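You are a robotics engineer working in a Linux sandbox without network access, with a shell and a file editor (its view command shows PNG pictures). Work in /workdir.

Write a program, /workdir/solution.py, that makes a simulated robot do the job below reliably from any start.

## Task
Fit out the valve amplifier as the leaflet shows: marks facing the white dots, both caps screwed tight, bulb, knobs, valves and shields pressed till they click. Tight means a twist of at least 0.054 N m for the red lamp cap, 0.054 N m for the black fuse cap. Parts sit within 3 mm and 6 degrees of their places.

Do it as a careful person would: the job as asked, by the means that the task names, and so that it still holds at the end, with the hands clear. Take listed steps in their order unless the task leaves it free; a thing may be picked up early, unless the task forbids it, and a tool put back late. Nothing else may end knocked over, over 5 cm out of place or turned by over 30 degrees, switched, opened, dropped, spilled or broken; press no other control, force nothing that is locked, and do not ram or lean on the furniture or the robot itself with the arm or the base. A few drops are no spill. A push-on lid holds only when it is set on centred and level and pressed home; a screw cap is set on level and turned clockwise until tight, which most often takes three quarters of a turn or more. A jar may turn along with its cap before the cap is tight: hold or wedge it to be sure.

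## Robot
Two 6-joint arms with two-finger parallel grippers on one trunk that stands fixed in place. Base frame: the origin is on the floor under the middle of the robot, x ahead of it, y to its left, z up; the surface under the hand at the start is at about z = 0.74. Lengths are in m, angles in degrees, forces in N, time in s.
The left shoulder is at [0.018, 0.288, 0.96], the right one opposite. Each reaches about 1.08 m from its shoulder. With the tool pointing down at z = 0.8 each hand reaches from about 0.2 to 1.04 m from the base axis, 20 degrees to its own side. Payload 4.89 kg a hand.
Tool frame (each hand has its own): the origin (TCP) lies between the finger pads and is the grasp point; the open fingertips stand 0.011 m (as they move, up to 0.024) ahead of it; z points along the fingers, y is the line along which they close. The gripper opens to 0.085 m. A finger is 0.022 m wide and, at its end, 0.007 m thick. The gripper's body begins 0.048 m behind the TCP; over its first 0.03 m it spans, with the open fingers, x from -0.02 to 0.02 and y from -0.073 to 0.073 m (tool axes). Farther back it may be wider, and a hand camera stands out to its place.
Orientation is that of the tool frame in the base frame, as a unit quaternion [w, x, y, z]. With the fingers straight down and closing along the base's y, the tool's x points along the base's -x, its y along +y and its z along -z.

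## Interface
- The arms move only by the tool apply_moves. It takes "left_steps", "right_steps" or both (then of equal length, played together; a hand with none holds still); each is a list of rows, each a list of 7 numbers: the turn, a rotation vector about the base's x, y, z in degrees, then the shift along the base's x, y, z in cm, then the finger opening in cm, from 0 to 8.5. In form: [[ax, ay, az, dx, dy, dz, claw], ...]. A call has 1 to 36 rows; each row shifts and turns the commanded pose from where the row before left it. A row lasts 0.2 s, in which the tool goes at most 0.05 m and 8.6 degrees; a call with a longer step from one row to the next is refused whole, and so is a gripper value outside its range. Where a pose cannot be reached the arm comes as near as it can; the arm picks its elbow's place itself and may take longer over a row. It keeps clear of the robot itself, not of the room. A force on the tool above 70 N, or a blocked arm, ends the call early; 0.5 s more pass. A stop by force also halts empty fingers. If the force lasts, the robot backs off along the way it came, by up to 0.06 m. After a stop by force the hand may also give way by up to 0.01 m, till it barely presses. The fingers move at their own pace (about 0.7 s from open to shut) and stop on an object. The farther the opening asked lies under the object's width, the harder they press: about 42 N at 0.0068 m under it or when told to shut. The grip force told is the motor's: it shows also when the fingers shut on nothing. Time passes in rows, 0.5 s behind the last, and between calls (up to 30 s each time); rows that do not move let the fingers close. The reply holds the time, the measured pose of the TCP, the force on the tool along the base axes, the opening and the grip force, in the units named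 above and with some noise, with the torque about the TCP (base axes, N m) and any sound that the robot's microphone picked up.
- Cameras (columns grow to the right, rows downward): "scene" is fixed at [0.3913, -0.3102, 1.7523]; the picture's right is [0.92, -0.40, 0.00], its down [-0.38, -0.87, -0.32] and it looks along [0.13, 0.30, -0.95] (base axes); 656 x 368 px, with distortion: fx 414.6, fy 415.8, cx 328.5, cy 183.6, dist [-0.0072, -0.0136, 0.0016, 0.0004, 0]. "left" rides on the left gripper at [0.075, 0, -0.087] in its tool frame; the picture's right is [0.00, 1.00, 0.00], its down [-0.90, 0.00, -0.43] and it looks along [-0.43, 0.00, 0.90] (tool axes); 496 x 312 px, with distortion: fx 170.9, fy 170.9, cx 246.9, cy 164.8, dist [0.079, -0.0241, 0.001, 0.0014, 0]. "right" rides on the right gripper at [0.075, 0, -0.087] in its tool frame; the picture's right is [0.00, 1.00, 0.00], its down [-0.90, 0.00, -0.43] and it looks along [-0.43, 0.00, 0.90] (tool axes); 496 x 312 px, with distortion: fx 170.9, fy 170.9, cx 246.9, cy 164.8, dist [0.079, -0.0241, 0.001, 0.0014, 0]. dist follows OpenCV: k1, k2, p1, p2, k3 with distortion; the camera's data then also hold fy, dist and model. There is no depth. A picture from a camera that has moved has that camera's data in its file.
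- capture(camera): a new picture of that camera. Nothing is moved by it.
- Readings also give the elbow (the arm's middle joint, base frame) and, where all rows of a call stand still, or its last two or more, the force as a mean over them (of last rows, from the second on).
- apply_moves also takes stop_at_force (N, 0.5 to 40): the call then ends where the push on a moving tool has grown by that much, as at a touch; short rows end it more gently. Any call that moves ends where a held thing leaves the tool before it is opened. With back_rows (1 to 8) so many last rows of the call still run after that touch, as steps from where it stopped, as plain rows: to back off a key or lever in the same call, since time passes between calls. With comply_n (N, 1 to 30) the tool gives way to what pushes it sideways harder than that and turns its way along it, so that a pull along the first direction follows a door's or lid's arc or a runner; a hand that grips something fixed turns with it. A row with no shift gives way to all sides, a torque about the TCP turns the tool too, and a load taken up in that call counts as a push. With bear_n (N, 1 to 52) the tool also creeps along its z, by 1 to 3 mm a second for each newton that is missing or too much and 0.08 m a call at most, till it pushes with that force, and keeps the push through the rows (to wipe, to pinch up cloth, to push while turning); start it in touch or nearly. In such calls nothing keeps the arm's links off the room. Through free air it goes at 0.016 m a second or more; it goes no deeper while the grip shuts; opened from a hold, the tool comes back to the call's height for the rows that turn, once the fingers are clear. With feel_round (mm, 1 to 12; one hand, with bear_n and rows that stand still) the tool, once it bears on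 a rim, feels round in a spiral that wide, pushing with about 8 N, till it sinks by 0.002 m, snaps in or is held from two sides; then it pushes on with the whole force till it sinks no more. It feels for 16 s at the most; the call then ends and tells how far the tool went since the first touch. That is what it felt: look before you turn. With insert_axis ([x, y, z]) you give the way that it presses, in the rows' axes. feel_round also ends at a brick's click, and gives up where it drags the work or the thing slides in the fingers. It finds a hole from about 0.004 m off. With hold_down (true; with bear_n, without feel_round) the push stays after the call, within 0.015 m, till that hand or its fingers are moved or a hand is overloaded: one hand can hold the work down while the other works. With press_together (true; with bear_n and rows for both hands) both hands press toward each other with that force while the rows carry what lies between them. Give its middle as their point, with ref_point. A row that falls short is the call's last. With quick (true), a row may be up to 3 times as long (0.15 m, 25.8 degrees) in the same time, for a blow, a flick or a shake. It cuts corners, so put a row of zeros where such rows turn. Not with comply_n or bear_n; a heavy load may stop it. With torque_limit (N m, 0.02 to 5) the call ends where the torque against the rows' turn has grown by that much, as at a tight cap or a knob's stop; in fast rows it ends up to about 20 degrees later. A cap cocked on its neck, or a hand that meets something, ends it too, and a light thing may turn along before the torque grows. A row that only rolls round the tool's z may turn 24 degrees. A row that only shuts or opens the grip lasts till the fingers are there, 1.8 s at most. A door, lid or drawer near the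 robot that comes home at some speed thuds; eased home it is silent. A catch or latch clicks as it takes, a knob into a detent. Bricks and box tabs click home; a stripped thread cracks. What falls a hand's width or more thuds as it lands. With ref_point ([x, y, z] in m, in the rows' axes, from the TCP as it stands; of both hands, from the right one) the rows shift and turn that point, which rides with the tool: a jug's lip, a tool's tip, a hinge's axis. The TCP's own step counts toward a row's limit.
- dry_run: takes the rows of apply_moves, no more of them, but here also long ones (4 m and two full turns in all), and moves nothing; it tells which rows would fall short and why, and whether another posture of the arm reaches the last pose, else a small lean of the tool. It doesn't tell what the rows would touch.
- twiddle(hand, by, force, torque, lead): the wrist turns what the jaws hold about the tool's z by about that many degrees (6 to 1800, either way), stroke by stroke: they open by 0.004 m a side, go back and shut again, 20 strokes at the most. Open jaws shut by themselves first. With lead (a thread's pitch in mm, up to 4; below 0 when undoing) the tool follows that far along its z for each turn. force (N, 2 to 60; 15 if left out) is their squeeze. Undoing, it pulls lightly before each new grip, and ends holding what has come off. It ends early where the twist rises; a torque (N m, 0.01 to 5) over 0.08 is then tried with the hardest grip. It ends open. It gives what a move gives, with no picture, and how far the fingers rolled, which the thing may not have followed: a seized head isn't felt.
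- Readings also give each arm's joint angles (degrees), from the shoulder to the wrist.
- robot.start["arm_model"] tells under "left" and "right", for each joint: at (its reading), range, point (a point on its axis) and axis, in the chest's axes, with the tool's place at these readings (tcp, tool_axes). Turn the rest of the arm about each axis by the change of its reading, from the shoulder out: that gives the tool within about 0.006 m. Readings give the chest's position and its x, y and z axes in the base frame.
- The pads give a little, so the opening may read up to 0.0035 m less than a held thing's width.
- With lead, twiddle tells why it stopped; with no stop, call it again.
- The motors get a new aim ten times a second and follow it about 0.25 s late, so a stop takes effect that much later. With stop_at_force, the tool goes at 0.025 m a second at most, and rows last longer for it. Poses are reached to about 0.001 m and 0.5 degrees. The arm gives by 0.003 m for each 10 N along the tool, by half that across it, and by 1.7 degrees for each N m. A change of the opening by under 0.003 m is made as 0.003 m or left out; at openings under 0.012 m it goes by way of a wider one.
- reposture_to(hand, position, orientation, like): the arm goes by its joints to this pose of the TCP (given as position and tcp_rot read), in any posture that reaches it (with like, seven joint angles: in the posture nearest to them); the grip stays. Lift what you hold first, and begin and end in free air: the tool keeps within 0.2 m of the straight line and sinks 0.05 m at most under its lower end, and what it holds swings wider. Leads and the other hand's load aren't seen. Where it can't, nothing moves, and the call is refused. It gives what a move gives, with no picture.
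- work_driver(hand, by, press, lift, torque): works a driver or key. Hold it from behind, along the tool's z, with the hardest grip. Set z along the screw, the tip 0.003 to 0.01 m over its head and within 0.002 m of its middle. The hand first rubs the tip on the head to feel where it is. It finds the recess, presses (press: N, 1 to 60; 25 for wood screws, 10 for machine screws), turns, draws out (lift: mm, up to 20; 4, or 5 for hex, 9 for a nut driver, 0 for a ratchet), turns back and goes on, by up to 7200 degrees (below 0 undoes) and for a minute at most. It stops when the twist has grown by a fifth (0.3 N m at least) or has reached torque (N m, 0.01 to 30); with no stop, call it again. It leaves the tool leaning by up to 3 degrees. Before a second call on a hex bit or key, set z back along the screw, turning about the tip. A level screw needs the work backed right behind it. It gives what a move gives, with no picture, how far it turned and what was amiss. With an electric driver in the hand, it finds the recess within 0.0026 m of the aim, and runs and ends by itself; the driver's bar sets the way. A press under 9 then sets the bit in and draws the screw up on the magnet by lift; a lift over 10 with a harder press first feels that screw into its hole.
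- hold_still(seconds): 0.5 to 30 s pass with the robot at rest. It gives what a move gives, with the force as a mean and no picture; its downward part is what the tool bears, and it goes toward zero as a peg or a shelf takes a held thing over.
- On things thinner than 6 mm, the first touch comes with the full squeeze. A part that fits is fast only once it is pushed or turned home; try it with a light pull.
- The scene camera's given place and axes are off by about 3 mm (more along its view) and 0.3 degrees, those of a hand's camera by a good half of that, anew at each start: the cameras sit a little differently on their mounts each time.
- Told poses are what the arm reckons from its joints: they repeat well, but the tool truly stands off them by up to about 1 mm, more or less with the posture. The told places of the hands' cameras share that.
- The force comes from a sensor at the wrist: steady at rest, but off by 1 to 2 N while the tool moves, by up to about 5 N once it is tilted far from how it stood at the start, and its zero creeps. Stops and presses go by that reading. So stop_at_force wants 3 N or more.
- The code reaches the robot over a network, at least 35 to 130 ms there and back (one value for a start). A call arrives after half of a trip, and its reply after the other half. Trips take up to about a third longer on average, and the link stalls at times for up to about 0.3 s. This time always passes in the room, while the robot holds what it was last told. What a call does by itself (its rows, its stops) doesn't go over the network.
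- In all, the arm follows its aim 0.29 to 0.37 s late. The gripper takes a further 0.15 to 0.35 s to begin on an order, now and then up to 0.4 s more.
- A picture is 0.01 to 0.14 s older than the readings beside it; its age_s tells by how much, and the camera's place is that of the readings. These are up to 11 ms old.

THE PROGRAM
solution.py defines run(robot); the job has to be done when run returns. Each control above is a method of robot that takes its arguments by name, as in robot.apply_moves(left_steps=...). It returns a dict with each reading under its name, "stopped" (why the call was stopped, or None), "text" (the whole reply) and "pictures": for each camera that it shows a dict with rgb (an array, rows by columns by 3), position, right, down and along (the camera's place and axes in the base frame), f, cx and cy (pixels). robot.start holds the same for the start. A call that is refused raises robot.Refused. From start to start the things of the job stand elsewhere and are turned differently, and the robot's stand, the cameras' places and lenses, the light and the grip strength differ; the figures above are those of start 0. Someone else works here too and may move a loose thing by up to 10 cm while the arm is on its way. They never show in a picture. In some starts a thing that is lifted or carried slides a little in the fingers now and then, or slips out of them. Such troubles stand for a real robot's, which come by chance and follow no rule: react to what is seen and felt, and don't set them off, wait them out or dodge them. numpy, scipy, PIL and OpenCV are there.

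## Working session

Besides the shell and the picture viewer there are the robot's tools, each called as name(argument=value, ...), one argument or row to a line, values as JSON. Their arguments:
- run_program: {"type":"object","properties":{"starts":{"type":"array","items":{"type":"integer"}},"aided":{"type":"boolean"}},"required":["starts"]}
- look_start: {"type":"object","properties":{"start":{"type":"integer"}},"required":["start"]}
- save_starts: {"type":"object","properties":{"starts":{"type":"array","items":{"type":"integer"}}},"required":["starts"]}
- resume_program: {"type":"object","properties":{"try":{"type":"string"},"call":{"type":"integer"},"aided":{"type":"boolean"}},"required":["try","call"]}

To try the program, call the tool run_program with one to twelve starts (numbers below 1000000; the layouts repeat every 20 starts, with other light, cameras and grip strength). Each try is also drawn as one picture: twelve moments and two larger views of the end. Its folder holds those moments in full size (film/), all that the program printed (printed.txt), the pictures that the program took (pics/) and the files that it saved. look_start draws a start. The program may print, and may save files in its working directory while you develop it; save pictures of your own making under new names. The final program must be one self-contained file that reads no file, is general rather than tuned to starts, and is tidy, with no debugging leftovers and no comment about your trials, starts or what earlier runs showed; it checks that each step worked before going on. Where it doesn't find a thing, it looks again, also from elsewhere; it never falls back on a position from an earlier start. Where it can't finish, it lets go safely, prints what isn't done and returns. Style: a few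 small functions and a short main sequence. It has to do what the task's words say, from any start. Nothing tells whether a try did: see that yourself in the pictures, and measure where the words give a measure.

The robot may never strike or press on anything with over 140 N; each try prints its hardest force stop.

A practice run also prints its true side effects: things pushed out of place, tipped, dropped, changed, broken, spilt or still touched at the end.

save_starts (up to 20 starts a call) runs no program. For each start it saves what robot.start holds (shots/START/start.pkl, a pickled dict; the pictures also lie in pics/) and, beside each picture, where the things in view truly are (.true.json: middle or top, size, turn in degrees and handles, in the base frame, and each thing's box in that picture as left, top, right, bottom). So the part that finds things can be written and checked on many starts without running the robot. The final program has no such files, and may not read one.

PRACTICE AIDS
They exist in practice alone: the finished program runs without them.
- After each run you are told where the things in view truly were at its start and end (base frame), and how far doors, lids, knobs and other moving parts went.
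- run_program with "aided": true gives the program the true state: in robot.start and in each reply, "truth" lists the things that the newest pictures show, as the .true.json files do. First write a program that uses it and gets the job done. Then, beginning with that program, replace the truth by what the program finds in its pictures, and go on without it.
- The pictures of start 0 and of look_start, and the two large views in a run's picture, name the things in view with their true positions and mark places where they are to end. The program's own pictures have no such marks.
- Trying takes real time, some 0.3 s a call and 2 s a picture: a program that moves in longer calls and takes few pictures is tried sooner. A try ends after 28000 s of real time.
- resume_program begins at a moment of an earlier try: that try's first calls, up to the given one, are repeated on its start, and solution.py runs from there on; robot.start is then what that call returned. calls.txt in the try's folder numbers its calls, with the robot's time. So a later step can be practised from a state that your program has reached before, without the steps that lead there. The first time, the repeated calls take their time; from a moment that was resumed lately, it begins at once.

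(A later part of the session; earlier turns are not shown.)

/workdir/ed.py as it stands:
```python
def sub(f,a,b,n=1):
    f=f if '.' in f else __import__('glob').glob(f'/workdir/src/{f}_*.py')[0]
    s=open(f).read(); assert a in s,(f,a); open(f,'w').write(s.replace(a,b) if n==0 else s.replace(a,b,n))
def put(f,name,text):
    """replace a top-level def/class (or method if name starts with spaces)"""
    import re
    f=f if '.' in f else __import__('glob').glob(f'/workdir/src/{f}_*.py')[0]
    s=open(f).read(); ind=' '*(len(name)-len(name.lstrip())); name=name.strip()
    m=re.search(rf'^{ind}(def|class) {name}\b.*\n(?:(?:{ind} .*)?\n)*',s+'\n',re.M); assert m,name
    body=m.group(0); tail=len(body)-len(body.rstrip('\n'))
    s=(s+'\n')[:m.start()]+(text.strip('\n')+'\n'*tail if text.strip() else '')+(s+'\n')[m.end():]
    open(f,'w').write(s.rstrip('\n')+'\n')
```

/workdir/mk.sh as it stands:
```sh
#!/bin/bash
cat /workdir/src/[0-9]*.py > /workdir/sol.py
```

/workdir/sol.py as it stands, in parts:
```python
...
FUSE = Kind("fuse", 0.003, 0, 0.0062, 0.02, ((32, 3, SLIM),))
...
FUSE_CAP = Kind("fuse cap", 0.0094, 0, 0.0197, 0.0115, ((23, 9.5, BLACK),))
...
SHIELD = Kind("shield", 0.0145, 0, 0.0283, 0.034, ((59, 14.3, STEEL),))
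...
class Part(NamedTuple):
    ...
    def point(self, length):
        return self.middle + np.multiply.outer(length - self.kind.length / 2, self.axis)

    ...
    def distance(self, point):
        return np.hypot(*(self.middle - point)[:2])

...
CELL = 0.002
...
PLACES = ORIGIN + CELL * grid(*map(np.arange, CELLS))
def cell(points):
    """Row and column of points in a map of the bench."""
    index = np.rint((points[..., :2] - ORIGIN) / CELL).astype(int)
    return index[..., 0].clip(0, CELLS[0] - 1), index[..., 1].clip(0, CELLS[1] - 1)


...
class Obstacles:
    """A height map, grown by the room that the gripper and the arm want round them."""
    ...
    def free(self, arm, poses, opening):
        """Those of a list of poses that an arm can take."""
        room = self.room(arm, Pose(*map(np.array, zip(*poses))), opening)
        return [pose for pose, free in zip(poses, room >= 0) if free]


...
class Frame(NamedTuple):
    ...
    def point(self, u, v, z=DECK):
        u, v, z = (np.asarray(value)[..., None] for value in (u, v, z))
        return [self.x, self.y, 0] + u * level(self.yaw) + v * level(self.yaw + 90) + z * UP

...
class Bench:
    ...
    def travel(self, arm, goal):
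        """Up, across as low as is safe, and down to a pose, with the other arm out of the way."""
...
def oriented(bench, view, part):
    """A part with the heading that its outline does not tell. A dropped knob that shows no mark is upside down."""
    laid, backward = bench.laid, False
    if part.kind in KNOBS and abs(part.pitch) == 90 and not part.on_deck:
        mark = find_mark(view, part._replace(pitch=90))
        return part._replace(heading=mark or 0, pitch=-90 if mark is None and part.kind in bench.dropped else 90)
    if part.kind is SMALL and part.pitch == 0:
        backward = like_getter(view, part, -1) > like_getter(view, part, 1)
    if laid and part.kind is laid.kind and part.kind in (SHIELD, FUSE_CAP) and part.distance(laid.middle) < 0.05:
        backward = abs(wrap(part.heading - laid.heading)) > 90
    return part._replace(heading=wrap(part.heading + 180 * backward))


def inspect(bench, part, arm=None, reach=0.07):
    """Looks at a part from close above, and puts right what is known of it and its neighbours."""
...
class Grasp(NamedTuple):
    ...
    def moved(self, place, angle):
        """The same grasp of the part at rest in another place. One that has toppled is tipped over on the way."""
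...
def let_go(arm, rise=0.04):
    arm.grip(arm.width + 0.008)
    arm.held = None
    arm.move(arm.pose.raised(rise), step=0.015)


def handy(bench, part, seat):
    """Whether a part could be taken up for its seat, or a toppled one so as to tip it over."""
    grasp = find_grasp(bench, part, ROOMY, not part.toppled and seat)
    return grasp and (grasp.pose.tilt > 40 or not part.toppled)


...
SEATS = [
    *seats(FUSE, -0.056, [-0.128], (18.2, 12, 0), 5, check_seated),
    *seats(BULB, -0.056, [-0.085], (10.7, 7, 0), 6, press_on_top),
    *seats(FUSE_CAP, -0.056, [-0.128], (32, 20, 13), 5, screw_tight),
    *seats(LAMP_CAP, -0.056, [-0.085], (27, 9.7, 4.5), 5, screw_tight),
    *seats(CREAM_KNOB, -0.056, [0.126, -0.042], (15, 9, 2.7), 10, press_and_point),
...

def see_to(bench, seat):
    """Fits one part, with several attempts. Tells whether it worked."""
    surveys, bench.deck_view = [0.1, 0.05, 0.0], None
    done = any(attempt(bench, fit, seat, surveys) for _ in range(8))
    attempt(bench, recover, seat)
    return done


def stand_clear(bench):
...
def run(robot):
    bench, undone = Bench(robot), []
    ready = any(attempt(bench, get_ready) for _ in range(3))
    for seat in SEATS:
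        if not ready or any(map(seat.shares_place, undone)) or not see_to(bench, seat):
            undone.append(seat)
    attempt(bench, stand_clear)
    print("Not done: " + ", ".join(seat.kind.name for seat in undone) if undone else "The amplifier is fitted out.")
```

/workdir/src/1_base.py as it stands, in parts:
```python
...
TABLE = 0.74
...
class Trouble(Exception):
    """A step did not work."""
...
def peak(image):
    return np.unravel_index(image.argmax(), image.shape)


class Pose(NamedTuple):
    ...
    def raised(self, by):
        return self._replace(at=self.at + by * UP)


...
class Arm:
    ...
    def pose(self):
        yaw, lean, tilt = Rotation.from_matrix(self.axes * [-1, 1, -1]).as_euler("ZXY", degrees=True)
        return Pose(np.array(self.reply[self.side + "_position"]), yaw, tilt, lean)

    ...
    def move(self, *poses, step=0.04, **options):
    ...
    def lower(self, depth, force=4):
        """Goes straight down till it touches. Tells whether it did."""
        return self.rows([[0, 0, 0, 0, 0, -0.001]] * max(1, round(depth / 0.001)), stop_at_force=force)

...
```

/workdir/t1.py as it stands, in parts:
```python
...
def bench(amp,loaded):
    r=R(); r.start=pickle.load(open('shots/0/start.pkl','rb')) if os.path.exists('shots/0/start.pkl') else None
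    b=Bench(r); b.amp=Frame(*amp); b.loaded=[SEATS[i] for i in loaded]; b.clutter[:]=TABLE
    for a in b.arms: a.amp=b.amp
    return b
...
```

```bash
cd /workdir && sed -n 1,202p src/2_parts.py
```

```text
# ---------------------------------------------------------------- the parts

# Tones against the mat: brightness in the middle and at the edge, redness, blueness, and glints.
BLACK = (-0.52, -1.1, 0.03, -0.01, 0.05)
GLASS = (-0.56, -0.5, 0, -0.02, 0.1)
PINS = (-0.55, -0.1, 0.03, -0.05, 0.2)
GETTER = (-0.05, -0.23, 0.05, -0.01, 0.14)
STEEL = (0.62, -0.25, 0.02, 0, 0.02)
BRICK = (-0.2, -0.62, 0.77, -0.14, 0.04)
RED = (-0.4, -0.6, 1.1, -0.03, 0.05)
CREAM = (0.54, 0.1, 0.06, -0.14, 0.05)
WHITE = (0.55, 0.25, 0.03, -0.06, 0.06)
BRASS = (-0.2, -0.3, 0.15, -0.46, 0.13)
SLIM = (0.1, 0, 0.02, -0.06, 0.25)
HOLE = (-1, -0.6, 0.03, -0.01, 0.02)
TONE_WEIGHTS = np.float32([1, 1.5, 1.5, 2.5])

# Brightness of the upper end of a standing valve or fuse and of both ends of a shield, at shares of their
# radius (of 8 mm for the fuse).
SHARES = (0, 0.3, 0.6, 0.85, 1, 1.13)
DOME = (0.78, 0.53, 0.2, -0.1, -0.13, -0.06)
SPOT = (0.75, 0.65, 0.05, -0.05, -0.05, -0.05)
WASHER = (-1.2, -1, 0.7, 0.7, 0.25, -0.07)
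RIM = (np.nan, np.nan, -0.1, -0.15, 0.5, -0.05)


class Kind(NamedTuple):
    """A kind of part. Its bands are (end, radius, tone) in mm from the foot.

    At rest on the mat its middle is at a height and its axis has a pitch. The fingers find it so
    wide, and their tips go to the hold, a length from the foot.
    """
    name: str
    height: float
    pitch: float
    width: float
    hold: float
    bands: tuple

    @property
    def length(self):
        return self.bands[-1][0] / 1000

    @property
    def radius(self):
        return max(band[1] for band in self.bands) / 1000


FUSE = Kind("fuse", 0.003, 0, 0.0062, 0.02, ((32, 3, SLIM),))
BULB = Kind("bulb", 0.0051, 3, 0.0105, 0.0105, ((13, 4.5, BRASS), (27, 5.5, WHITE)))
FUSE_CAP = Kind("fuse cap", 0.0094, 0, 0.0197, 0.0115, ((23, 9.5, BLACK),))
LAMP_CAP = Kind("lamp cap", 0.0103, -4, 0.0195, 0.017, ((10, 11, STEEL), (29, 10, RED)))
CREAM_KNOB = Kind("cream knob", 0.009, 90, 0.0183, 0.006, ((3.5, 12.7, CREAM), (18, 9.6, CREAM)))
BLACK_KNOB = Kind("black knob", 0.009, 90, 0.0183, 0.006, ((3.5, 12.7, BLACK), (18, 9.6, BLACK)))
SMALL = Kind("small valve", 0.0104, 0, 0.021, 0.027, ((8.5, 7, PINS), (45.5, 10.4, GLASS), (53, 6.5, GETTER)))
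SHIELD = Kind("shield", 0.0145, 0, 0.0283, 0.034, ((59, 14.3, STEEL),))
RECTIFIER = Kind("rectifier", 0.0164, 0, 0.0324, 0.056,
                 ((7.5, 10, PINS), (34, 16, BRICK), (83, 16.3, GLASS), (93, 9.5, GETTER)))
POWER = Kind("power valve", 0.0156, -2, 0.0283, 0.052,
             ((10, 10, PINS), (36, 16, BLACK), (73, 14.2, GLASS), (81, 9, GETTER)))
KNOBS = (CREAM_KNOB, BLACK_KNOB)
TOPPLED_PITCHES = (*product(KNOBS, (-9, -90)), (FUSE_CAP, 90), (FUSE_CAP, -90), (LAMP_CAP, 90))

# What shows of a part that is upside down, as a ring: its radius and half its width in mm, and its tone.
UNDERSIDES = {CREAM_KNOB: (8, 5.7, CREAM), BLACK_KNOB: (0, 4.2, HOLE), FUSE_CAP: (0, 8.5, HOLE)}


class Part(NamedTuple):
    """The heading is that from foot to head; of an upright knob, that of its mark."""
    kind: Kind
    middle: np.ndarray
    heading: float
    pitch: float
    fit: float = 1.0

    @property
    def axis(self):
        return np.cos(np.radians(self.pitch)) * level(self.heading) + np.sin(np.radians(self.pitch)) * UP

    @property
    def stands(self):
        """Whether it is a long part on its end."""
        return abs(self.pitch) == 90 and self.kind.length > 0.03

    @property
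    def in_wood(self):
        """Whether it stands in the fuse's block or in the rack."""
        return self.stands and self.middle[2] > TABLE + self.kind.length / 2 + 0.003

    @property
    def toppled(self):
        return self.pitch != self.kind.pitch and not self.in_wood and self.kind is not FUSE

    @property
    def aloft(self):
        """Whether it has come to rest on the rack or on the amplifier."""
        return self.middle[2] > RACK and not self.stands

    @property
    def on_deck(self):
        return self.aloft and self.middle[2] > DECK + 0.002

    def raised(self, by):
        return self._replace(middle=self.middle + by * UP)

    def point(self, length):
        return self.middle + np.multiply.outer(length - self.kind.length / 2, self.axis)

    def solids(self):
        """Points round both ends of each band."""
        side = level(self.heading + 90)
        ring = level(np.arange(0, 360, 30))[:, :2] @ [side, np.cross(self.axis, side)]
        starts = [0, *(band[0] for band in self.kind.bands)]
        return [np.concatenate([self.point(length / 1000) + radius / 1000 * ring for length in (start, end)])
                for start, (end, radius, _) in zip(starts, self.kind.bands)]

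    def distance(self, point):
        return np.hypot(*(self.middle - point)[:2])

    def overlaps(self, other, scale=0.72):
        spines = [part.point(np.linspace(part.kind.radius, part.kind.length - part.kind.radius, 12))[:, :2]
                  for part in (self, other)]
        return np.linalg.norm(spines[0][:, None] - spines[1], axis=-1).min() < scale * (self.kind.radius + other.kind.radius)


def at_rest(kind, place, angle, pitch, fit=1.0):
    height = kind.height if pitch == kind.pitch else kind.length / 2 if abs(pitch) == 90 else 0.011
    return Part(kind, at_height(place[:2], TABLE + height), angle, pitch, fit)


@lru_cache(maxsize=400)
def pattern(kind, pitch, angle, step):
    """A part as it looks from above with its shadow, and the weight of each point."""
    size = int((np.hypot(kind.length / 2, kind.radius) + 0.006) / step)
    offsets = 1000 * step * grid(*[np.arange(-size, size + 1)] * 2)
    along, across = offsets @ level(angle)[:2] + 500 * kind.length, np.abs(offsets @ level(angle + 90)[:2])
    bands, upright = kind.bands, abs(pitch) == 90
    if upright:
        ring, *face = UNDERSIDES[kind] if pitch < 0 else (0, 1000 * kind.radius, bands[-1][2])
        bands = [(1000 * kind.length, *face)]
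        along, across = 500 * kind.length, np.abs(np.linalg.norm(offsets, axis=-1) - ring)
    tone, cover, gloss, gap, start = 0, 0, 0, np.inf, 0
    for end, radius, (middle, edge, *colour) in bands:
        inside = np.minimum(np.minimum(along - start, end - along), radius - across)
        share, outward = (inside / 3 + 0.5).clip(0, 1), np.minimum(across / radius, 1) ** 2
        tone = tone + share[..., None] * np.stack(np.broadcast_arrays(middle + (edge - middle) * outward, *colour), -1)
        cover, gloss, gap, start = cover + share, gloss + share * (1 - outward), np.minimum(gap, -inside), end
    tone[..., 0] -= (1 - cover) * (0.12 if upright else 0.35) * np.exp(-gap.clip(0) / 5)
    weight = ((7 - gap) / 4).clip(0, 1) * ((1 - 1.5 * gloss).clip(0.05) if (kind, pitch) == (BLACK_KNOB, 90) else 1)
    return (tone * TONE_WEIGHTS).astype(np.float32), (weight / weight.sum()).astype(np.float32)


def match(tones, kind, pitch, angles, step):
    """For each point of a picture from above, how well a part fits there (1 at best), and its best heading."""
    def mean(image, weight):
        return cv2.filter2D(image, -1, weight, borderType=cv2.BORDER_CONSTANT)

    tones, angles, fits = tones * TONE_WEIGHTS, angles[:1] if abs(pitch) == 90 else angles, []
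    layers, power = cv2.split(tones), (tones ** 2).sum(-1)
    for angle in angles:
        tone, weight = pattern(kind, pitch, angle, step)
        light, own = mean(layers[0], weight), (tone[..., 0] * weight).sum()
        shared = sum(mean(layer, weight * tone[..., i]) for i, layer in enumerate(layers)) - 0.8 * light * own
        total = mean(power, weight) + (tone ** 2 * weight[..., None]).sum() - 0.8 * (light ** 2 + own ** 2)
        fits.append(2 * shared / total)
    return np.max(fits, 0), angles[np.argmax(fits, 0)]


def assign(candidates, kinds):
    """The candidates that fit best, none on top of another and no more of a kind than is in the list."""
    if not candidates:
        return []
    each = np.eye(len(candidates))
    clashes = [each[i] + each[j] for i, a in enumerate(candidates) for j, b in enumerate(candidates[:i])
               if a.distance(b.middle) < 0.09 and a.overlaps(b)]
    same_kind = [[other.kind is part.kind for other in candidates] for part in candidates]
    limits = [1] * len(clashes) + [kinds.count(part.kind) for part in candidates]
    gains = np.array([np.log(0.4 / (1 - part.fit)) * part.kind.length * part.kind.radius for part in candidates])
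    chosen = milp(-1e6 * gains, integrality=1, bounds=(0, 1),
                  constraints=LinearConstraint(np.array(clashes + same_kind, float), ub=limits)).x
    return [part for part, taken in zip(candidates, chosen) if taken > 0.5]


def find_mark(view, knob):
    """The heading of the line on a knob's top, if there is one. It may run a little beside the middle."""
    angles, aside, out = np.arange(0, 360, 2.0), np.linspace(-0.003, 0.003, 25), np.linspace(0.001, 0.0085, 12)
    points = (knob.point(knob.kind.length) + level(angles + 90)[:, None, None] * aside[:, None, None]
              + level(angles)[:, None, None] * out[:, None])
    light, = view.sample(points.reshape(len(angles), -1, 3), np.log(view.rgb.mean(-1) + 12))
    light = light.reshape(points.shape[:3]) * (1 if knob.kind is BLACK_KNOB else -1)
    ridge = (light[:, 7:-7] - np.maximum(light[:, :-14], light[:, 14:])).mean(-1).max(-1)
    return heading((ridge - 0.8 * ridge.max()).clip(0) @ level(angles)) if ridge.max() > 0.2 else None


def like_getter(view, valve, end):
    """How much an end of a small valve looks like its smooth purple head rather than its row of pins."""
    points = valve.middle + end * np.linspace(0.018, 0.026, 17)[:, None] * valve.axis
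    tone, = view.sample(points + np.linspace(-0.008, 0.008, 33)[:, None, None] * level(valve.heading + 90), np.log(view.rgb + 12))
    light = tone.mean((1, 2))
    return (tone[6:-6] @ [1, -2, 1]).mean() - 0.15 * np.abs(light[4:-4] - (light[:-8] + light[8:]) / 2).mean()
```

```bash
cd /workdir && tail -22 runs/048_start8/log.txt | cut -c1-200; ls runs/048_start8 | tr '\n' ' '; ls runs/048_start8/pics | tail -4; cat dev.py | head -90
```

```text
  #1059 pic left
INSPECT 75 fuse [0.498 0.016] h180 fit1.00 -> fuse [0.499 0.017] h-1 fit0.89 err[0.9 0.5] yaw-90.0
PICK left fuse [0.499 0.017] h-1 fit0.89 yaw-1 tilt0 open20.0
  #1060 L 10  t 2653.6 [0.4989, 0.0172, 0.8102] F [0.1, -0.7, 0.1] w 0.0201 0.1 
  #1061 L 9 {'stop_at_force': 6} t 2656.2 [0.4989, 0.0171, 0.7685] F [0.0, -0.8, 0.1] w 0.0201 0.0 
  #1062 L 1  t 2657.2 [0.4984, 0.0178, 0.7649] F [0.2, -0.9, 0.0] w 0.0201 0.1 
  #1063 L 1  t 2658.2 [0.499, 0.0169, 0.7647] F [-0.1, -0.7, -0.1] w 0.0201 0.1 
  #1064 L 1  t 2659.2 [0.499, 0.0169, 0.7647] F [-0.1, -0.6, 0.0] w 0.0201 0.0 
  #1065 L 1  t 2660.2 [0.4991, 0.0185, 0.7659] F [0.3, -0.3, -0.3] w 0.0201 0.0 
  #1066 L 1  t 2661.2 [0.4988, 0.0184, 0.7644] F [0.0, -0.6, -0.3] w 0.0201 0.1 
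  #1067 L 2  t 2663.0 [0.4988, 0.0184, 0.7643] F [-0.3, -0.4, -0.2] w 0.0065 34.9 
  #1068 L 4  t 2664.6 [0.4992, 0.0177, 0.7945] F [-0.2, -0.7, -0.8] w 0.0065 34.8 
HELD fuse 6.5 [15.9 -0.  21.3]
LAY fuse
SAYS Trouble: there is no room on the mat call 1068
  #1069 L 4  t 2666.8 [0.499, 0.0179, 0.8248] F [0.2, -0.8, -0.3] w 0.0065 35.4 
LAY fuse
SAYS Trouble: there is no room on the mat call 1069
FAILED fuse
  #1070 L 36  t 2675.3 [0.3288, 0.6365, 0.9984] F [0.2, -0.9, -0.2] w 0.0065 35.6 
  #1071 L 12  t 2678.5 [0.2788, 0.8184, 1.0488] F [0.7, -1.0, -0.3] w 0.0061 35.0 
  #1072 R 5  t 2680.4 [0.2799, -0.8198, 1.0503] F [-0.2, 1.2, 0.9] w 0.008 0.0 
calls.txt deck_002.pkl deck_004.pkl deck_007.pkl deck_015.pkl deck_019.pkl deck_036.pkl deck_053.pkl deck_070.pkl film film.png insp_001.pkl insp_003.pkl insp_005.pkl insp_006.pkl insp_008.pkl insp_009.pkl insp_010.pkl insp_011.pkl insp_012.pkl insp_013.pkl insp_014.pkl insp_016.pkl insp_017.pkl insp_018.pkl insp_020.pkl insp_021.pkl insp_022.pkl insp_023.pkl insp_024.pkl insp_025.pkl insp_026.pkl insp_027.pkl insp_028.pkl insp_029.pkl insp_030.pkl insp_031.pkl insp_032.pkl insp_033.pkl insp_034.pkl insp_035.pkl insp_037.pkl insp_038.pkl insp_039.pkl insp_040.pkl insp_041.pkl insp_042.pkl insp_043.pkl insp_044.pkl insp_045.pkl insp_046.pkl insp_047.pkl insp_048.pkl insp_049.pkl insp_050.pkl insp_051.pkl insp_052.pkl insp_054.pkl insp_055.pkl insp_056.pkl insp_057.pkl insp_058.pkl insp_059.pkl insp_060.pkl insp_061.pkl insp_062.pkl insp_063.pkl insp_064.pkl insp_065.pkl insp_066.pkl insp_067.pkl insp_068.pkl insp_069.pkl insp_071.pkl insp_072.pkl insp_073.pkl insp_074.pkl insp_075.pkl log.txt pics printed.txt solution.py survey_1.pkl 971_left.json
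971_left.png
990_left.json
990_left.png
import re,sys,pickle,numpy as np,time,traceback,os
np.set_printoptions(precision=4,suppress=True,linewidth=170,legacy='1.25')
LOG=None; STOP=2; DROP=0; RNG=np.random.default_rng()
def log(*a):
    print(*a,file=LOG or sys.stdout)
def extra(t): 
    t=' | '.join(l for l in t.split('\n') if not re.match(r'(time|left_|right_|chest|left joints|right joints)',l))
    t=re.sub(r'; the commanded pose [^|]*','',t)
    t=re.sub(r'stopped in row (\d+) \(\w+ hand\):',r'row\1',t)
    return t.replace('the force on the tool changed by as much as was asked','FSTOP').replace('it sank and bears again, or is held from two sides','SANK')
class Spy:
    def __init__(s,r):
        global LOG
        LOG=open('log.txt','w',buffering=1)
        s.r=r; s.start=r.start; s.Refused=r.Refused; s.truth=r.start.get('truth'); s.n=0; s.t=0; s.drop=False; s.watch=0
    def __getattr__(s,name):
        def f(**k):
            if name=='apply_moves' and s.drop:
                key=[a for a in k if a.endswith('steps')][0]; rows=[list(r) for r in k[key]]; s.drop=False
                j=int(RNG.integers(1,min(15,len(rows))+1)); rows=rows[:j+3]+[[0]*6+rows[-1][6:]]*max(0,j+3-len(rows)); w=rows[-1][6]
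                for r in rows[j-1:]: r[6]=w+1.2
                y=s.r.apply_moves(**{key:rows}); s.n+=1
                x=s.r.apply_moves(**{key:[[0]*6+[w]]*2}); x={**x,'stopped':'test drop'}; s.watch=3
                log('DROP',s.what,f'row {j}/{len(k[key])}',y[key[:-5]+'position'],extra(y['text']),extra(x['text']))
            else: x=getattr(s.r,name)(**k)
            if name=='capture' and s.watch and x.get('truth'):
                s.watch-=1; log('LANDED',[(t['centre'].round(3).tolist(),t['tilt']) for t in map(lambda t:{**t,'centre':np.array(t['centre'])},x['truth']) if t['name']==NAMES[s.what]])
            s.n+=1; s.t=x.get('time',s.t)
            if 'truth' in x: s.truth=x['truth']
            if name=='capture': log(f'  #{s.n} pic',k['camera'],*([list(x),x['text']] if s.n<5 else [])); return x
            if name=='twiddle': log('TWIST',k['torque'],extra(x['text'])[:70],[q for q in x if q[:4] not in('left','righ')] if 'rolled' not in ''.join(x) else '')
            if name=='dry_run': log('  dry',x['text']); return x
            h=k.get('hand') or ('left' if 'left_steps' in k else 'right')
            o={a:b for a,b in k.items() if not a.endswith('steps') and a not in('hand','insert_axis')}
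            log(f'  #{s.n}',h[0].upper(),len(k.get(h+'_steps',[])),o or '','t',x['time'],x[h+'_position'],'F',x[h+'_wrist_force'],'w',x[h+'_gripper_width'],x[h+'_grip_force'],extra(x['text']))
            return x
        return f
NAMES={'fuse':'mains fuse','rectifier':'rectifier valve','power valve':'power valve','small valve':'small valve','shield':'valve shield','lamp cap':'red lamp cap','fuse cap':'black fuse cap','bulb':'pilot bulb','black knob':'black amplifier knob','cream knob':'cream amplifier knob'}
def instrument(S,robot):
    """logs what the program's steps do"""
    spy=Spy(robot); mm=lambda a:(np.asarray(a)*1e3).round(1); st=dict(views=[],n=0)
    def P(p): return f'{p.kind.name} {p.middle[:2].round(3)} h{p.heading:.0f} fit{p.fit:.2f}'+(' wood' if p.in_wood else '')+(f' PITCH{p.pitch}' if p.toppled else '')+' DECK'*bool(p.on_deck)
    def tr(kind,at):
        ts=[t for t in spy.truth or [] if t['name']==NAMES[kind.name] and np.hypot(*(t['centre']-at)[:2])<.02]
        return min(ts,key=lambda t:np.hypot(*(t['centre']-at)[:2])) if ts else None
    def hook(owner,name,pre=None,post=None):
        f=getattr(owner,name,None)
        if not f: return
        def g(*a,**k):
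            if pre: pre(*a,**k)
            r=f(*a,**k)
            if post: post(r,*a,**k)
            return r
        setattr(owner,name,g)
    def keep(tag,v,**k):
        st['n']+=1; pickle.dump(dict(view=(v.picture,tuple(v.pose),v.opening,v.at,v.axes),truth=spy.truth,call=spy.n,**k),open(f'{tag}_{st["n"]:03d}.pkl','wb'))
    def look(v,arm): st['last']=v
    mv=S.Arm.move
    def move(a,*p,**k):
        if len(p)>1 and a.held and RNG.random()<DROP and not st.get('dropped')==id(st.get('seat')): spy.drop=True; spy.what=a.held.part.kind.name; st['dropped']=id(st.get('seat'))
        return mv(a,*p,**k)
    S.Arm.move=move
    hook(S.Arm,'look',post=look)
    hook(S,'calibrate',post=lambda r,b,a:(st.update(b=b),log('CAL',a.side,np.array(a.amp),mm(a.mount[:3]),np.degrees(a.mount[3:]).round(2))))
    hook(S.Bench,'take_in',pre=lambda b,vs,*a:len(vs)>1 and (st.update(sv=st.get('sv',0)+1),pickle.dump(dict(views=[(v.picture,tuple(v.pose),v.opening,v.at,v.axes) for v in vs],amp=tuple(b.amp),leaflet=tuple(b.leaflet),loaded=[S.SEATS.index(x) for x in b.loaded]),open(f'survey_{st["sv"]}.pkl','wb'))))
    hook(S,'survey',post=lambda r,b,*a:log('SURVEY',len(b.parts),'weak:',[P(p) for p in b.parts if p.fit<.72]))
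    def insp(r,b,part,arm=None,reach=0):
        ps=[p for p in b.parts if b.watcher(p)]; o=''
        for p in ps:
            t=tr(p.kind,p.middle); o+=P(p)+(f' err{mm(p.middle-t["centre"])[:2]} yaw{t["yaw"]}' if t else '')
            if t and p.kind in S.KNOBS: o+=f' markerr {S.wrap(p.heading-t["yaw"]-90):.0f}'
        keep('insp',st['last'],amp=tuple(b.amp),parts=[(p.kind.name,*p[1:]) for p in ps],asked=(part.kind.name,*part[1:]),loaded=[S.SEATS.index(x) for x in b.loaded])
        log('INSPECT',f'{st["n"]}',P(part),'->',o)
    hook(S,'inspect',post=insp)
    hook(S,'pick_up',pre=lambda b,g:log('PICK',g.arm.side,P(g.part),f'yaw{g.pose.yaw:.0f} tilt{g.pose.tilt:.0f} open{mm(g.opening)}'),post=lambda r,b,g:log('HELD',g.part.kind.name,mm(g.arm.width),mm(g.arm.held.foot)))
    def stays(r,b):
        v=st['last']; a=b.worker.amp; keep('deck',v,amp=tuple(a),side=v.arm.side,loaded=[S.SEATS.index(x) for x in b.loaded]); log('STAYS',st['n'],r,np.array([np.linalg.norm(v.project(a.point(*S.DOTS[n]))-p) for n,p in S.find_dots(v,a,.006)]).round(1))
    hook(S,'amplifier_stays',post=stays)
    hook(S,'search_deck',post=lambda r,b,k:[log('ONDECK',P(p),(lambda t:t and (mm(p.middle-t['centre']),t['tilt']))(tr(p.kind,p.middle))) for p in b.parts if p.on_deck])
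    hook(S,'lay_aside',pre=lambda b,a:log('LAY',a.held.part.kind.name))
    hook(S,'find_nudge',post=lambda r,b,p:log('ROLL',P(p),r and (r[0].side,mm(r[1]),round(float(r[2].yaw)),r[2].tilt)))
    def true(s,a):
        amp=st['b'].amp; o=np.array([round((amp.x+.004)/.05)*.05-.004+s.u,round((amp.y-.01)/.05)*.05+.01+s.v,0]); t=tr(s.kind,o)
        return f'T({(t["centre"][0]-o[0])*1e3:.0f},{(t["centre"][1]-o[1])*1e3:.0f},{(t["centre"][2]-s.kind.length/2-s.home)*1e3:.0f},{t["tilt"]})' if t else ''
    def mark(r,v,k):
        if k.middle[2]>.78:
            t=tr(k.kind,k.middle); keep('mark',v,knob=(k.kind.name,*k[1:])); log('MARK',st['n'],r and round(r,1),t and t['yaw']+90)
    hook(S,'find_mark',post=mark)
    def foot(a,tag):
        s=st.get('seat'); 
```

```bash
cd /workdir && cp -r src src_ctx10a && python - <<'E'
from ed import *
sub('4',"part.kind in (SHIELD, FUSE_CAP) and part.distance(laid.middle) < 0.05:","part.kind in (FUSE, FUSE_CAP, SHIELD) and part.distance(laid.middle) < 0.05:")
put('5','lay_aside','''
def find_room(bench, held):
    """A grasp moved to a place in the open, and turned so that its part can be taken up for its seat."""
    heights = bench.heights()
    seat = next(seat for seat in SEATS if seat.kind is held.part.kind and seat not in bench.loaded)
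    clearance = CELL * cv2.distanceTransform(bench.table * (heights < TABLE + 0.001), cv2.DIST_L2, 3)
    merit = clearance.clip(0, 0.06) - 0.05 * np.linalg.norm(PLACES - bench.amp.point(-0.15, 0)[:2], axis=-1)
    around = Obstacles(heights, 0.006)
    for _ in range(25):
        place = PLACES[peak(merit)]
        merit[np.linalg.norm(PLACES - place, axis=-1) < 0.025] = -1
        for laid in (held.moved(place, angle) for angle in (180, 135, -135, 90, -90, 45, -45)):
            spine = laid.part.point(np.linspace(0, seat.kind.length, 9))
            if (clearance[cell(spine)].min() > seat.kind.radius + 0.012
                    and around.free(held.arm, [laid.pose.raised(0.002)], held.opening)
                    and (laid.part.toppled != held.part.toppled or handy(bench, laid.part, seat))):
                return laid
    return None


def lay_aside(bench, arm):
    """Puts the part in the hand down in the open, or else back where it was."""
    room = find_room(bench, arm.held)
    laid = room or arm.held
    bench.travel(arm, laid.pose.raised(0.04))
    if not arm.move(laid.pose.raised(0.008), step=0.005, stop_at_force=6):
        arm.lower(0.016, 3)
    let_go(arm)
    bench.laid = laid.part
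    bench.candidates += [laid.part] * laid.part.stands
    inspect(bench, laid.part, arm)
    if not room:
        raise Trouble("there is no room on the mat")
''')
E
./mk.sh; cat src/1_base.py
```

```text
"""Fits out the valve amplifier as its leaflet shows.

Lengths are in metres and angles in degrees. Places on the amplifier are given as (u, v): u runs
from its row of sockets to the back, v to the left. A part's own lengths run from its foot, the
end that goes into or onto the amplifier, to its head.
"""
from functools import lru_cache
from itertools import product
from typing import Callable, NamedTuple

import cv2
import numpy as np
from scipy.ndimage import grey_dilation
from scipy.optimize import LinearConstraint, least_squares, milp
from scipy.spatial.transform import Rotation

TABLE = 0.74
DECK = TABLE + 0.0503
RACK = TABLE + 0.021
UP = np.array([0.0, 0.0, 1.0])
WIDE = 0.085
DOTS = [(-0.0373, 0.126 - 0.042 * i) for i in range(5)] + [(-0.0234, v) for v in (-0.02, -0.071, -0.124)]


class Trouble(Exception):
    """A step did not work."""


# ---------------------------------------------------------------- geometry

def wrap(angle):
    return (angle + 180) % 360 - 180


def level(angle):
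    """The level unit vector of a heading."""
    angle = np.radians(angle)
    return np.stack([np.cos(angle), np.sin(angle), np.zeros_like(angle)], -1)


def heading(vector):
    return np.degrees(np.arctan2(vector[..., 1], vector[..., 0]))


def at_height(places, z):
    return np.concatenate([places, np.full_like(places[..., :1], z)], -1)


def grid(*axes):
    return np.stack(np.meshgrid(*axes, indexing="ij"), -1)


def disc(radius):
    return cv2.getStructuringElement(cv2.MORPH_ELLIPSE, (2 * round(radius) + 1,) * 2)


def peak(image):
    return np.unravel_index(image.argmax(), image.shape)


class Pose(NamedTuple):
    """Zero yaw has the camera toward the robot. Tilt points the fingers to its side, lean lifts one finger."""
    at: np.ndarray
    yaw: float = 0.0
    tilt: float = 0.0
    lean: float = 0.0

    @property
    def axes(self):
        angles = np.stack([self.yaw, self.lean, self.tilt], -1)
        return Rotation.from_euler("ZXY", angles, degrees=True).as_matrix() * [-1, 1, -1]

    def carrying(self, point):
        """The pose that has a point of the tool where this one has its grasp point."""
        return self._replace(at=self.at - self.axes @ point)

    def raised(self, by):
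        return self._replace(at=self.at + by * UP)


def fingertip(opening):
    """How far the fingertips stand ahead of the grasp point."""
    return np.sqrt(0.0575 ** 2 - (opening / 2 - 0.0057) ** 2) - 0.033


@lru_cache(maxsize=64)
def gripper_boxes(opening):
    """The gripper as boxes of surface points in the tool frame, the fingers' four first."""
    y, z = opening / 2, fingertip(opening)
    pairs = [(0.011, y, y + 0.008, z - 0.014, z), (0.011, y, y + 0.012, z - 0.04, z - 0.014),
             (0.014, y, y + 0.031, z - 0.06, z - 0.04), (0.02, y, max(y + 0.031, 0.06), -0.07, z - 0.06)]
    boxes = [(-x, x, side * a, side * b, c, d) for x, a, b, c, d in pairs for side in (1, -1)]
    boxes += [(-0.02, 0.02, -0.073, 0.073, -0.1, -0.055), (-0.038, 0.038, -0.04, 0.04, -0.15, -0.085),
              (-0.055, -0.03, -0.03, 0.03, -0.126, -0.084), (0.03, 0.098, -0.025, 0.025, -0.13, -0.085)]
    result = []
    for i, box in enumerate(boxes):
        spans = zip(box[::2], box[1::2])
        points = grid(*[np.linspace(a, b, 2 + int(abs(b - a) / (0.005 if i < 6 else 0.01))) for a, b in spans])
        skin = np.ones(points.shape[:3], bool)
        skin[1:-1, 1:-1, 1:-1] = False
        result.append(points[skin])
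    return result


# ---------------------------------------------------------------- pictures

def camera_axes(picture):
    return Rotation.from_matrix(np.transpose([picture[name] for name in ("right", "down", "along")]))


class View:
    """A hand camera's picture. The mount is the camera's offset from the grasp point and its turn, in its told axes."""

    def __init__(self, picture, pose, opening, mount, arm):
        self.picture, self.pose, self.opening, self.arm = picture, pose, opening, arm
        self.rgb = np.asarray(picture["rgb"], np.float32)[..., :3]
        self.free = np.ones(self.rgb.shape[:2], np.float32)
        self.remount(mount)
        self.hide(pose.at + box @ pose.axes.T for box in gripper_boxes(round(opening, 3))[:9])

    def hide(self, solids):
        for points in solids:
            outline = cv2.convexHull(self.project(points).astype(np.int32))
            cv2.fillConvexPoly(self.free, outline, 0)
            cv2.polylines(self.free, [outline], True, 0, 2)

    def remount(self, mount):
        told = camera_axes(self.picture)
        self.at = self.pose.at + told.apply(mount[:3])
        self.axes = (told * Rotation.from_rotvec(mount[3:])).as_matrix()

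    def project(self, points):
        lens = self.picture
        local = (points - self.at) @ self.axes
        x, y = np.moveaxis(local[..., :2] / np.maximum(local[..., 2:], 1e-3), -1, 0).clip(-3, 3)
        k1, k2, p1, p2 = lens["dist"][:4]
        r2 = np.minimum(x * x + y * y, 3.2)
        radial = 1 + k1 * r2 + k2 * r2 * r2
        return np.stack([lens["f"] * (x * radial + 2 * p1 * x * y + p2 * (r2 + 2 * x * x)) + lens["cx"],
                         lens["fy"] * (y * radial + 2 * p2 * x * y + p1 * (r2 + 2 * y * y)) + lens["cy"]], -1)

    def sample(self, points, *images):
        """What each image holds where a 2-D array of points shows."""
        pixels = self.project(points).astype(np.float32)
        return [cv2.remap(image, pixels, None, cv2.INTER_LINEAR) for image in images]


# ---------------------------------------------------------------- arms

class Arm:
    def __init__(self, robot, side):
        self.robot, self.side, self.reply = robot, side, robot.start
        self.sign = 1 if side == "left" else -1
        self.base = np.array([0.06, 0.42 * self.sign, 0.96])
        self.home = Pose(np.array([0.28, 0.82 * self.sign, 1.05]))
        self.opening = WIDE
        picture = robot.start["pictures"][side]
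        self.mount = np.append(camera_axes(picture).inv().apply(picture["position"] - self.pose.at), np.zeros(3))
        self.amp = None
        self.barred = [(self.base * [1, -1, 1], 0.36)]
        self.held = None
        self.clicked = False

    @property
    def axes(self):
        return Rotation.from_quat(np.roll(self.reply[self.side + "_tcp_rot"], -1)).as_matrix()

    @property
    def pose(self):
        yaw, lean, tilt = Rotation.from_matrix(self.axes * [-1, 1, -1]).as_euler("ZXY", degrees=True)
        return Pose(np.array(self.reply[self.side + "_position"]), yaw, tilt, lean)

    @property
    def width(self):
        return self.reply[self.side + "_gripper_width"]

    @property
    def tips(self):
        """The height of the fingertips' lowest corner."""
        return self.pose.at[2] + fingertip(self.width) * self.axes[2, 2] - 0.011 * abs(self.axes[2, 0])

    @property
    def holds(self):
        """Whether the part that was taken up is between the fingers."""
        held = self.held
        return bool(held) and held.width - 0.003 < self.width < max(held.width, 2 * held.part.kind.radius) + 0.003

    def bearing(self, pose):
        """The heading of the plane in which the arm's links move."""
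        wrist = pose.at - 0.2418 * pose.axes[..., 2] - self.base
        offset = np.arcsin(np.minimum(0.134 / np.hypot(wrist[..., 0], wrist[..., 1]), 1))
        return heading(wrist) + self.sign * np.degrees(offset)

    def links(self, poses):
        """Points along the middle of forearm and wrist for an array of poses, and which are in reach."""
        axes, bearing = poses.axes, self.bearing(poses)
        ahead, left = level(bearing), level(bearing + 90)
        wrist = poses.at - 0.2418 * axes[..., 2]
        link = np.cross(axes[..., 2], left)
        link /= np.linalg.norm(link, axis=-1, keepdims=True)
        knee = wrist - 0.1 * link
        out, rise = ((knee - self.base) * ahead).sum(-1), knee[:, 2] - self.base[2]
        span = np.hypot(out, rise)
        slope = np.arctan2(rise, out) + np.arccos(np.clip((span ** 2 + 0.027) / (0.85 * span), -1, 1))
        elbow = self.base + 0.425 * (np.cos(slope)[:, None] * ahead + np.sin(slope)[:, None] * UP)
        chain = [elbow, knee + 0.127 * self.sign * left, knee, wrist, wrist + 0.07 * axes[..., 2]]
        points = [a + t * (b - a) for a, b in zip(chain, chain[1:]) for t in np.linspace(0, 1, 6)]
        wound_up = (axes[..., 0] * link).sum(-1) > np.cos(np.radians(9))
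        barred = np.any([np.linalg.norm(wrist - centre, axis=-1) < radius for centre, radius in self.barred], 0)
        return np.stack(points, 1), (0.25 < span) & (span < 0.79) & (self.sign * wrist[:, 1] > -0.28) & ~wound_up & ~barred

    def winding(self, pose):
        """A pose's yaw, counted the way round that the wrist can turn to it."""
        return self.bearing(pose) + wrap(pose.yaw - self.bearing(pose))

    def between(self, start, end, step=0.04):
        """Poses a row apart on the straight way."""
        first, last = self.winding(start), self.winding(end)
        turn = np.hypot(last - first, end.tilt - start.tilt) + abs(end.lean - start.lean)
        count = 1 + int(max(turn / 7.5, np.linalg.norm(end.at - start.at) / step))
        return Pose(*(np.linspace(a, b, count + 1) for a, b in zip(start._replace(yaw=first), end._replace(yaw=last))))

    def call(self, control, **arguments):
        self.reply = {**self.reply, **getattr(self.robot, control)(**arguments)}
        self.clicked = self.clicked or "snap" in self.reply["text"]
        return self.reply

    def rows(self, rows, **options):
        """Plays rows of turn and shift. Tells whether they were stopped."""
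        rows = [[*map(float, row[:3]), *(100 * float(x) for x in row[3:]), 100 * float(self.opening)] for row in rows]
        for i in range(0, len(rows), 36):
            if self.call("apply_moves", **{self.side + "_steps": rows[i:i + 36]}, **options)["stopped"]:
                return True
        return False

    def move(self, *poses, step=0.04, **options):
        rows, start, axes = [], self.pose, self.axes
        for end in poses:
            way = self.between(start, end, step)
            frames = Rotation.from_matrix([axes, *way.axes[1:]])
            turns = (frames[1:] * frames[:-1].inv()).as_rotvec(degrees=True)
            rows += [*np.hstack([turns, np.diff(way.at, axis=0)]), np.zeros(6)]
            start, axes = end, end.axes
        return self.rows(rows[:-1], **options)

    def settle(self, pose):
        """Takes out what the joints fall short by. Where that is much, the wrist keeps away from then on."""
        for _ in range(4):
            miss = pose.at - self.pose.at
            if np.linalg.norm(miss) > 0.005:
                self.barred.append((pose.at - 0.2418 * pose.axes[:, 2], 0.04))
                raise Trouble("the arm does not get there")
            if np.linalg.norm(miss) > 0.0005:
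                self.rows([[0, 0, 0, *(0.6 * miss)]])

    def turn_to(self, yaw):
        """Turns the upright hand on the spot, as far toward a yaw as the wrist goes."""
        bearing = self.bearing(self.pose)
        angle = bearing + np.clip(wrap(yaw - bearing), -160, 160) - self.winding(self.pose)
        count = 1 + int(abs(angle) / 7.5)
        self.rows([[0, 0, angle / count, 0, 0, 0]] * count)

    def lower(self, depth, force=4):
        """Goes straight down till it touches. Tells whether it did."""
        return self.rows([[0, 0, 0, 0, 0, -0.001]] * max(1, round(depth / 0.001)), stop_at_force=force)

    def bear(self, force, **options):
        """Presses straight down."""
        self.rows(np.zeros((5, 6)), bear_n=force, insert_axis=[0, 0, -1], **options)

    def grip(self, opening):
        self.opening = float(np.clip(opening, 0, WIDE))
        self.rows(np.zeros((2, 6)))

    def look(self):
        picture = self.call("capture", camera=self.side)["pictures"][self.side]
        return View(picture, self.pose, self.width, self.mount, self)
```

```bash
cd /workdir && grep -n "attempt" dev.py *_exp.py | cut -c1-160; python - <<'E'
from ed import *
put('6','attempt','''
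def attempt(bench, times, step, *arguments):
    """Tells whether a step went through in so many goes, and says what went wrong in each."""
    for _ in range(times):
        try:
            step(bench, *arguments)
            return True
        except (Trouble, ValueError, cv2.error, bench.worker.robot.Refused) as trouble:
            print(f"Trouble: {trouble}")
    return False
''')
put('6','see_to','''
def see_to(bench, seat):
    """Fits one part and leaves the hands empty. Tells whether it worked."""
    surveys, bench.deck_view = [0.1, 0.05, 0.0], None
    done = attempt(bench, 8, fit, seat, surveys)
    attempt(bench, 3, recover, seat)
    return done
''')
sub('6',"ready = any(attempt(bench, get_ready) for _ in range(3))","ready = attempt(bench, 3, get_ready)")
sub('6',"attempt(bench, stand_clear)","attempt(bench, 2, stand_clear)")
E
./mk.sh; awk 'length>120{print FILENAME":"FNR": "$0}' src/*.py
```

```text
src/1_base.py:210:         return np.stack(points, 1), (0.25 < span) & (span < 0.79) & (self.sign * wrist[:, 1] > -0.28) & ~wound_up & ~barred
src/2_parts.py:125:         return np.linalg.norm(spines[0][:, None] - spines[1], axis=-1).min() < scale * (self.kind.radius + other.kind.radius)
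src/2_parts.py:200:     tone, = view.sample(points + np.linspace(-0.008, 0.008, 33)[:, None, None] * level(valve.heading + 90), np.log(view.rgb + 12))
src/3_bench.py:127:     return at_rest(part.kind, np.tensordot(weights, places) / weights.sum(), headings[peak(fits)], part.pitch, fits.max())
src/3_bench.py:209:         loose = [solid for other in others if not part or other.distance(part.middle) > 0.007 for solid in other.solids()]
src/3_bench.py:224:         leaflet = np.concatenate([leaflet, leaflet + 1.9 * np.outer((leaflet - leaflet[0]) @ level(self.leaflet.yaw), UP)])
src/3_bench.py:229:         region = cv2.dilate(mat, disc(8)) * (np.linalg.norm(PLACES - centre[:2], axis=-1) < reach) * (self.backdrop() < 0.02)
src/3_bench.py:230:         kept = [part for part in self.candidates if part.distance(centre) > reach - 0.005 or part.stands or part.on_deck]
src/3_bench.py:231:         kinds = [kind for kind in self.wanted() if kind is not FUSE or not any(p.kind is FUSE and p.stands for p in kept)]
src/4_find.py:98:         weight = free[:, 4:] * free[:, :-4] * (np.linalg.norm(points[2:-2] - [[[view.at]] for view in views], axis=-1) ** -4)
src/4_find.py:125:     """A standing part where its top shows best as a disc of metal with wood round it; it fits by over 0.7 if it does."""
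src/4_find.py:134:     return standing(part.kind, np.tensordot(weights, places) / weights.sum(), (fits.max() > 0.35) * (0.8 + fits.max() / 6))
src/4_find.py:186:     places = amp.point(np.arange(-0.12, 0.11, 0.001)[:, None], np.arange(-0.18, 0.18, 0.001), DECK + kind.height + 0.001)
src/4_find.py:190:     change = np.maximum(new - cv2.dilate(old, disc(1)), cv2.erode(old, disc(1)) - new).max(-1) * (old_free * new_free > 0.99)
src/4_find.py:197:             bench.candidates.append(Part(kind, middle, heading(np.linalg.eigh(np.cov(blob.T))[1][:, -1]), kind.pitch, 0.99))
src/5_hands.py:55:         for tilt, yaw in product((0, 8, 15, -15, 24), sorted(wrap(part.heading + 22.5 + np.arange(0, 360, 45)), key=abs)):
src/5_hands.py:56:             yield fingers_at(tips + abs(tilt) / 10000 * UP, kind.width, yaw, tilt), kind.width, kind.width + 0.001 + spare
src/5_hands.py:74:     ways = product((0, 7, 14), np.arange(-0.008, 0.009, 0.002), (0, 5, -5, 10, -10), (90, -90)) if kind.length < 0.06 else ()
src/5_hands.py:79:     ways = product((15, -15, 30, -30, 40, -40, 50, -50), (0, 14), (0, 4, -4, 8, -8), (0, 180)) if kind.length > 0.06 else ()
src/5_hands.py:204:         return (passed[-1] - now).mean() - 0.05 * np.linalg.norm(shift) if passed.min() > min(now.min(), 0) - 0.003 else -1
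src/6_job.py:129:         mark = view and find_mark(view, Part(kind, view.arm.amp.point(seat.u, seat.v, seat.home + kind.length / 2), 0, 90))
```

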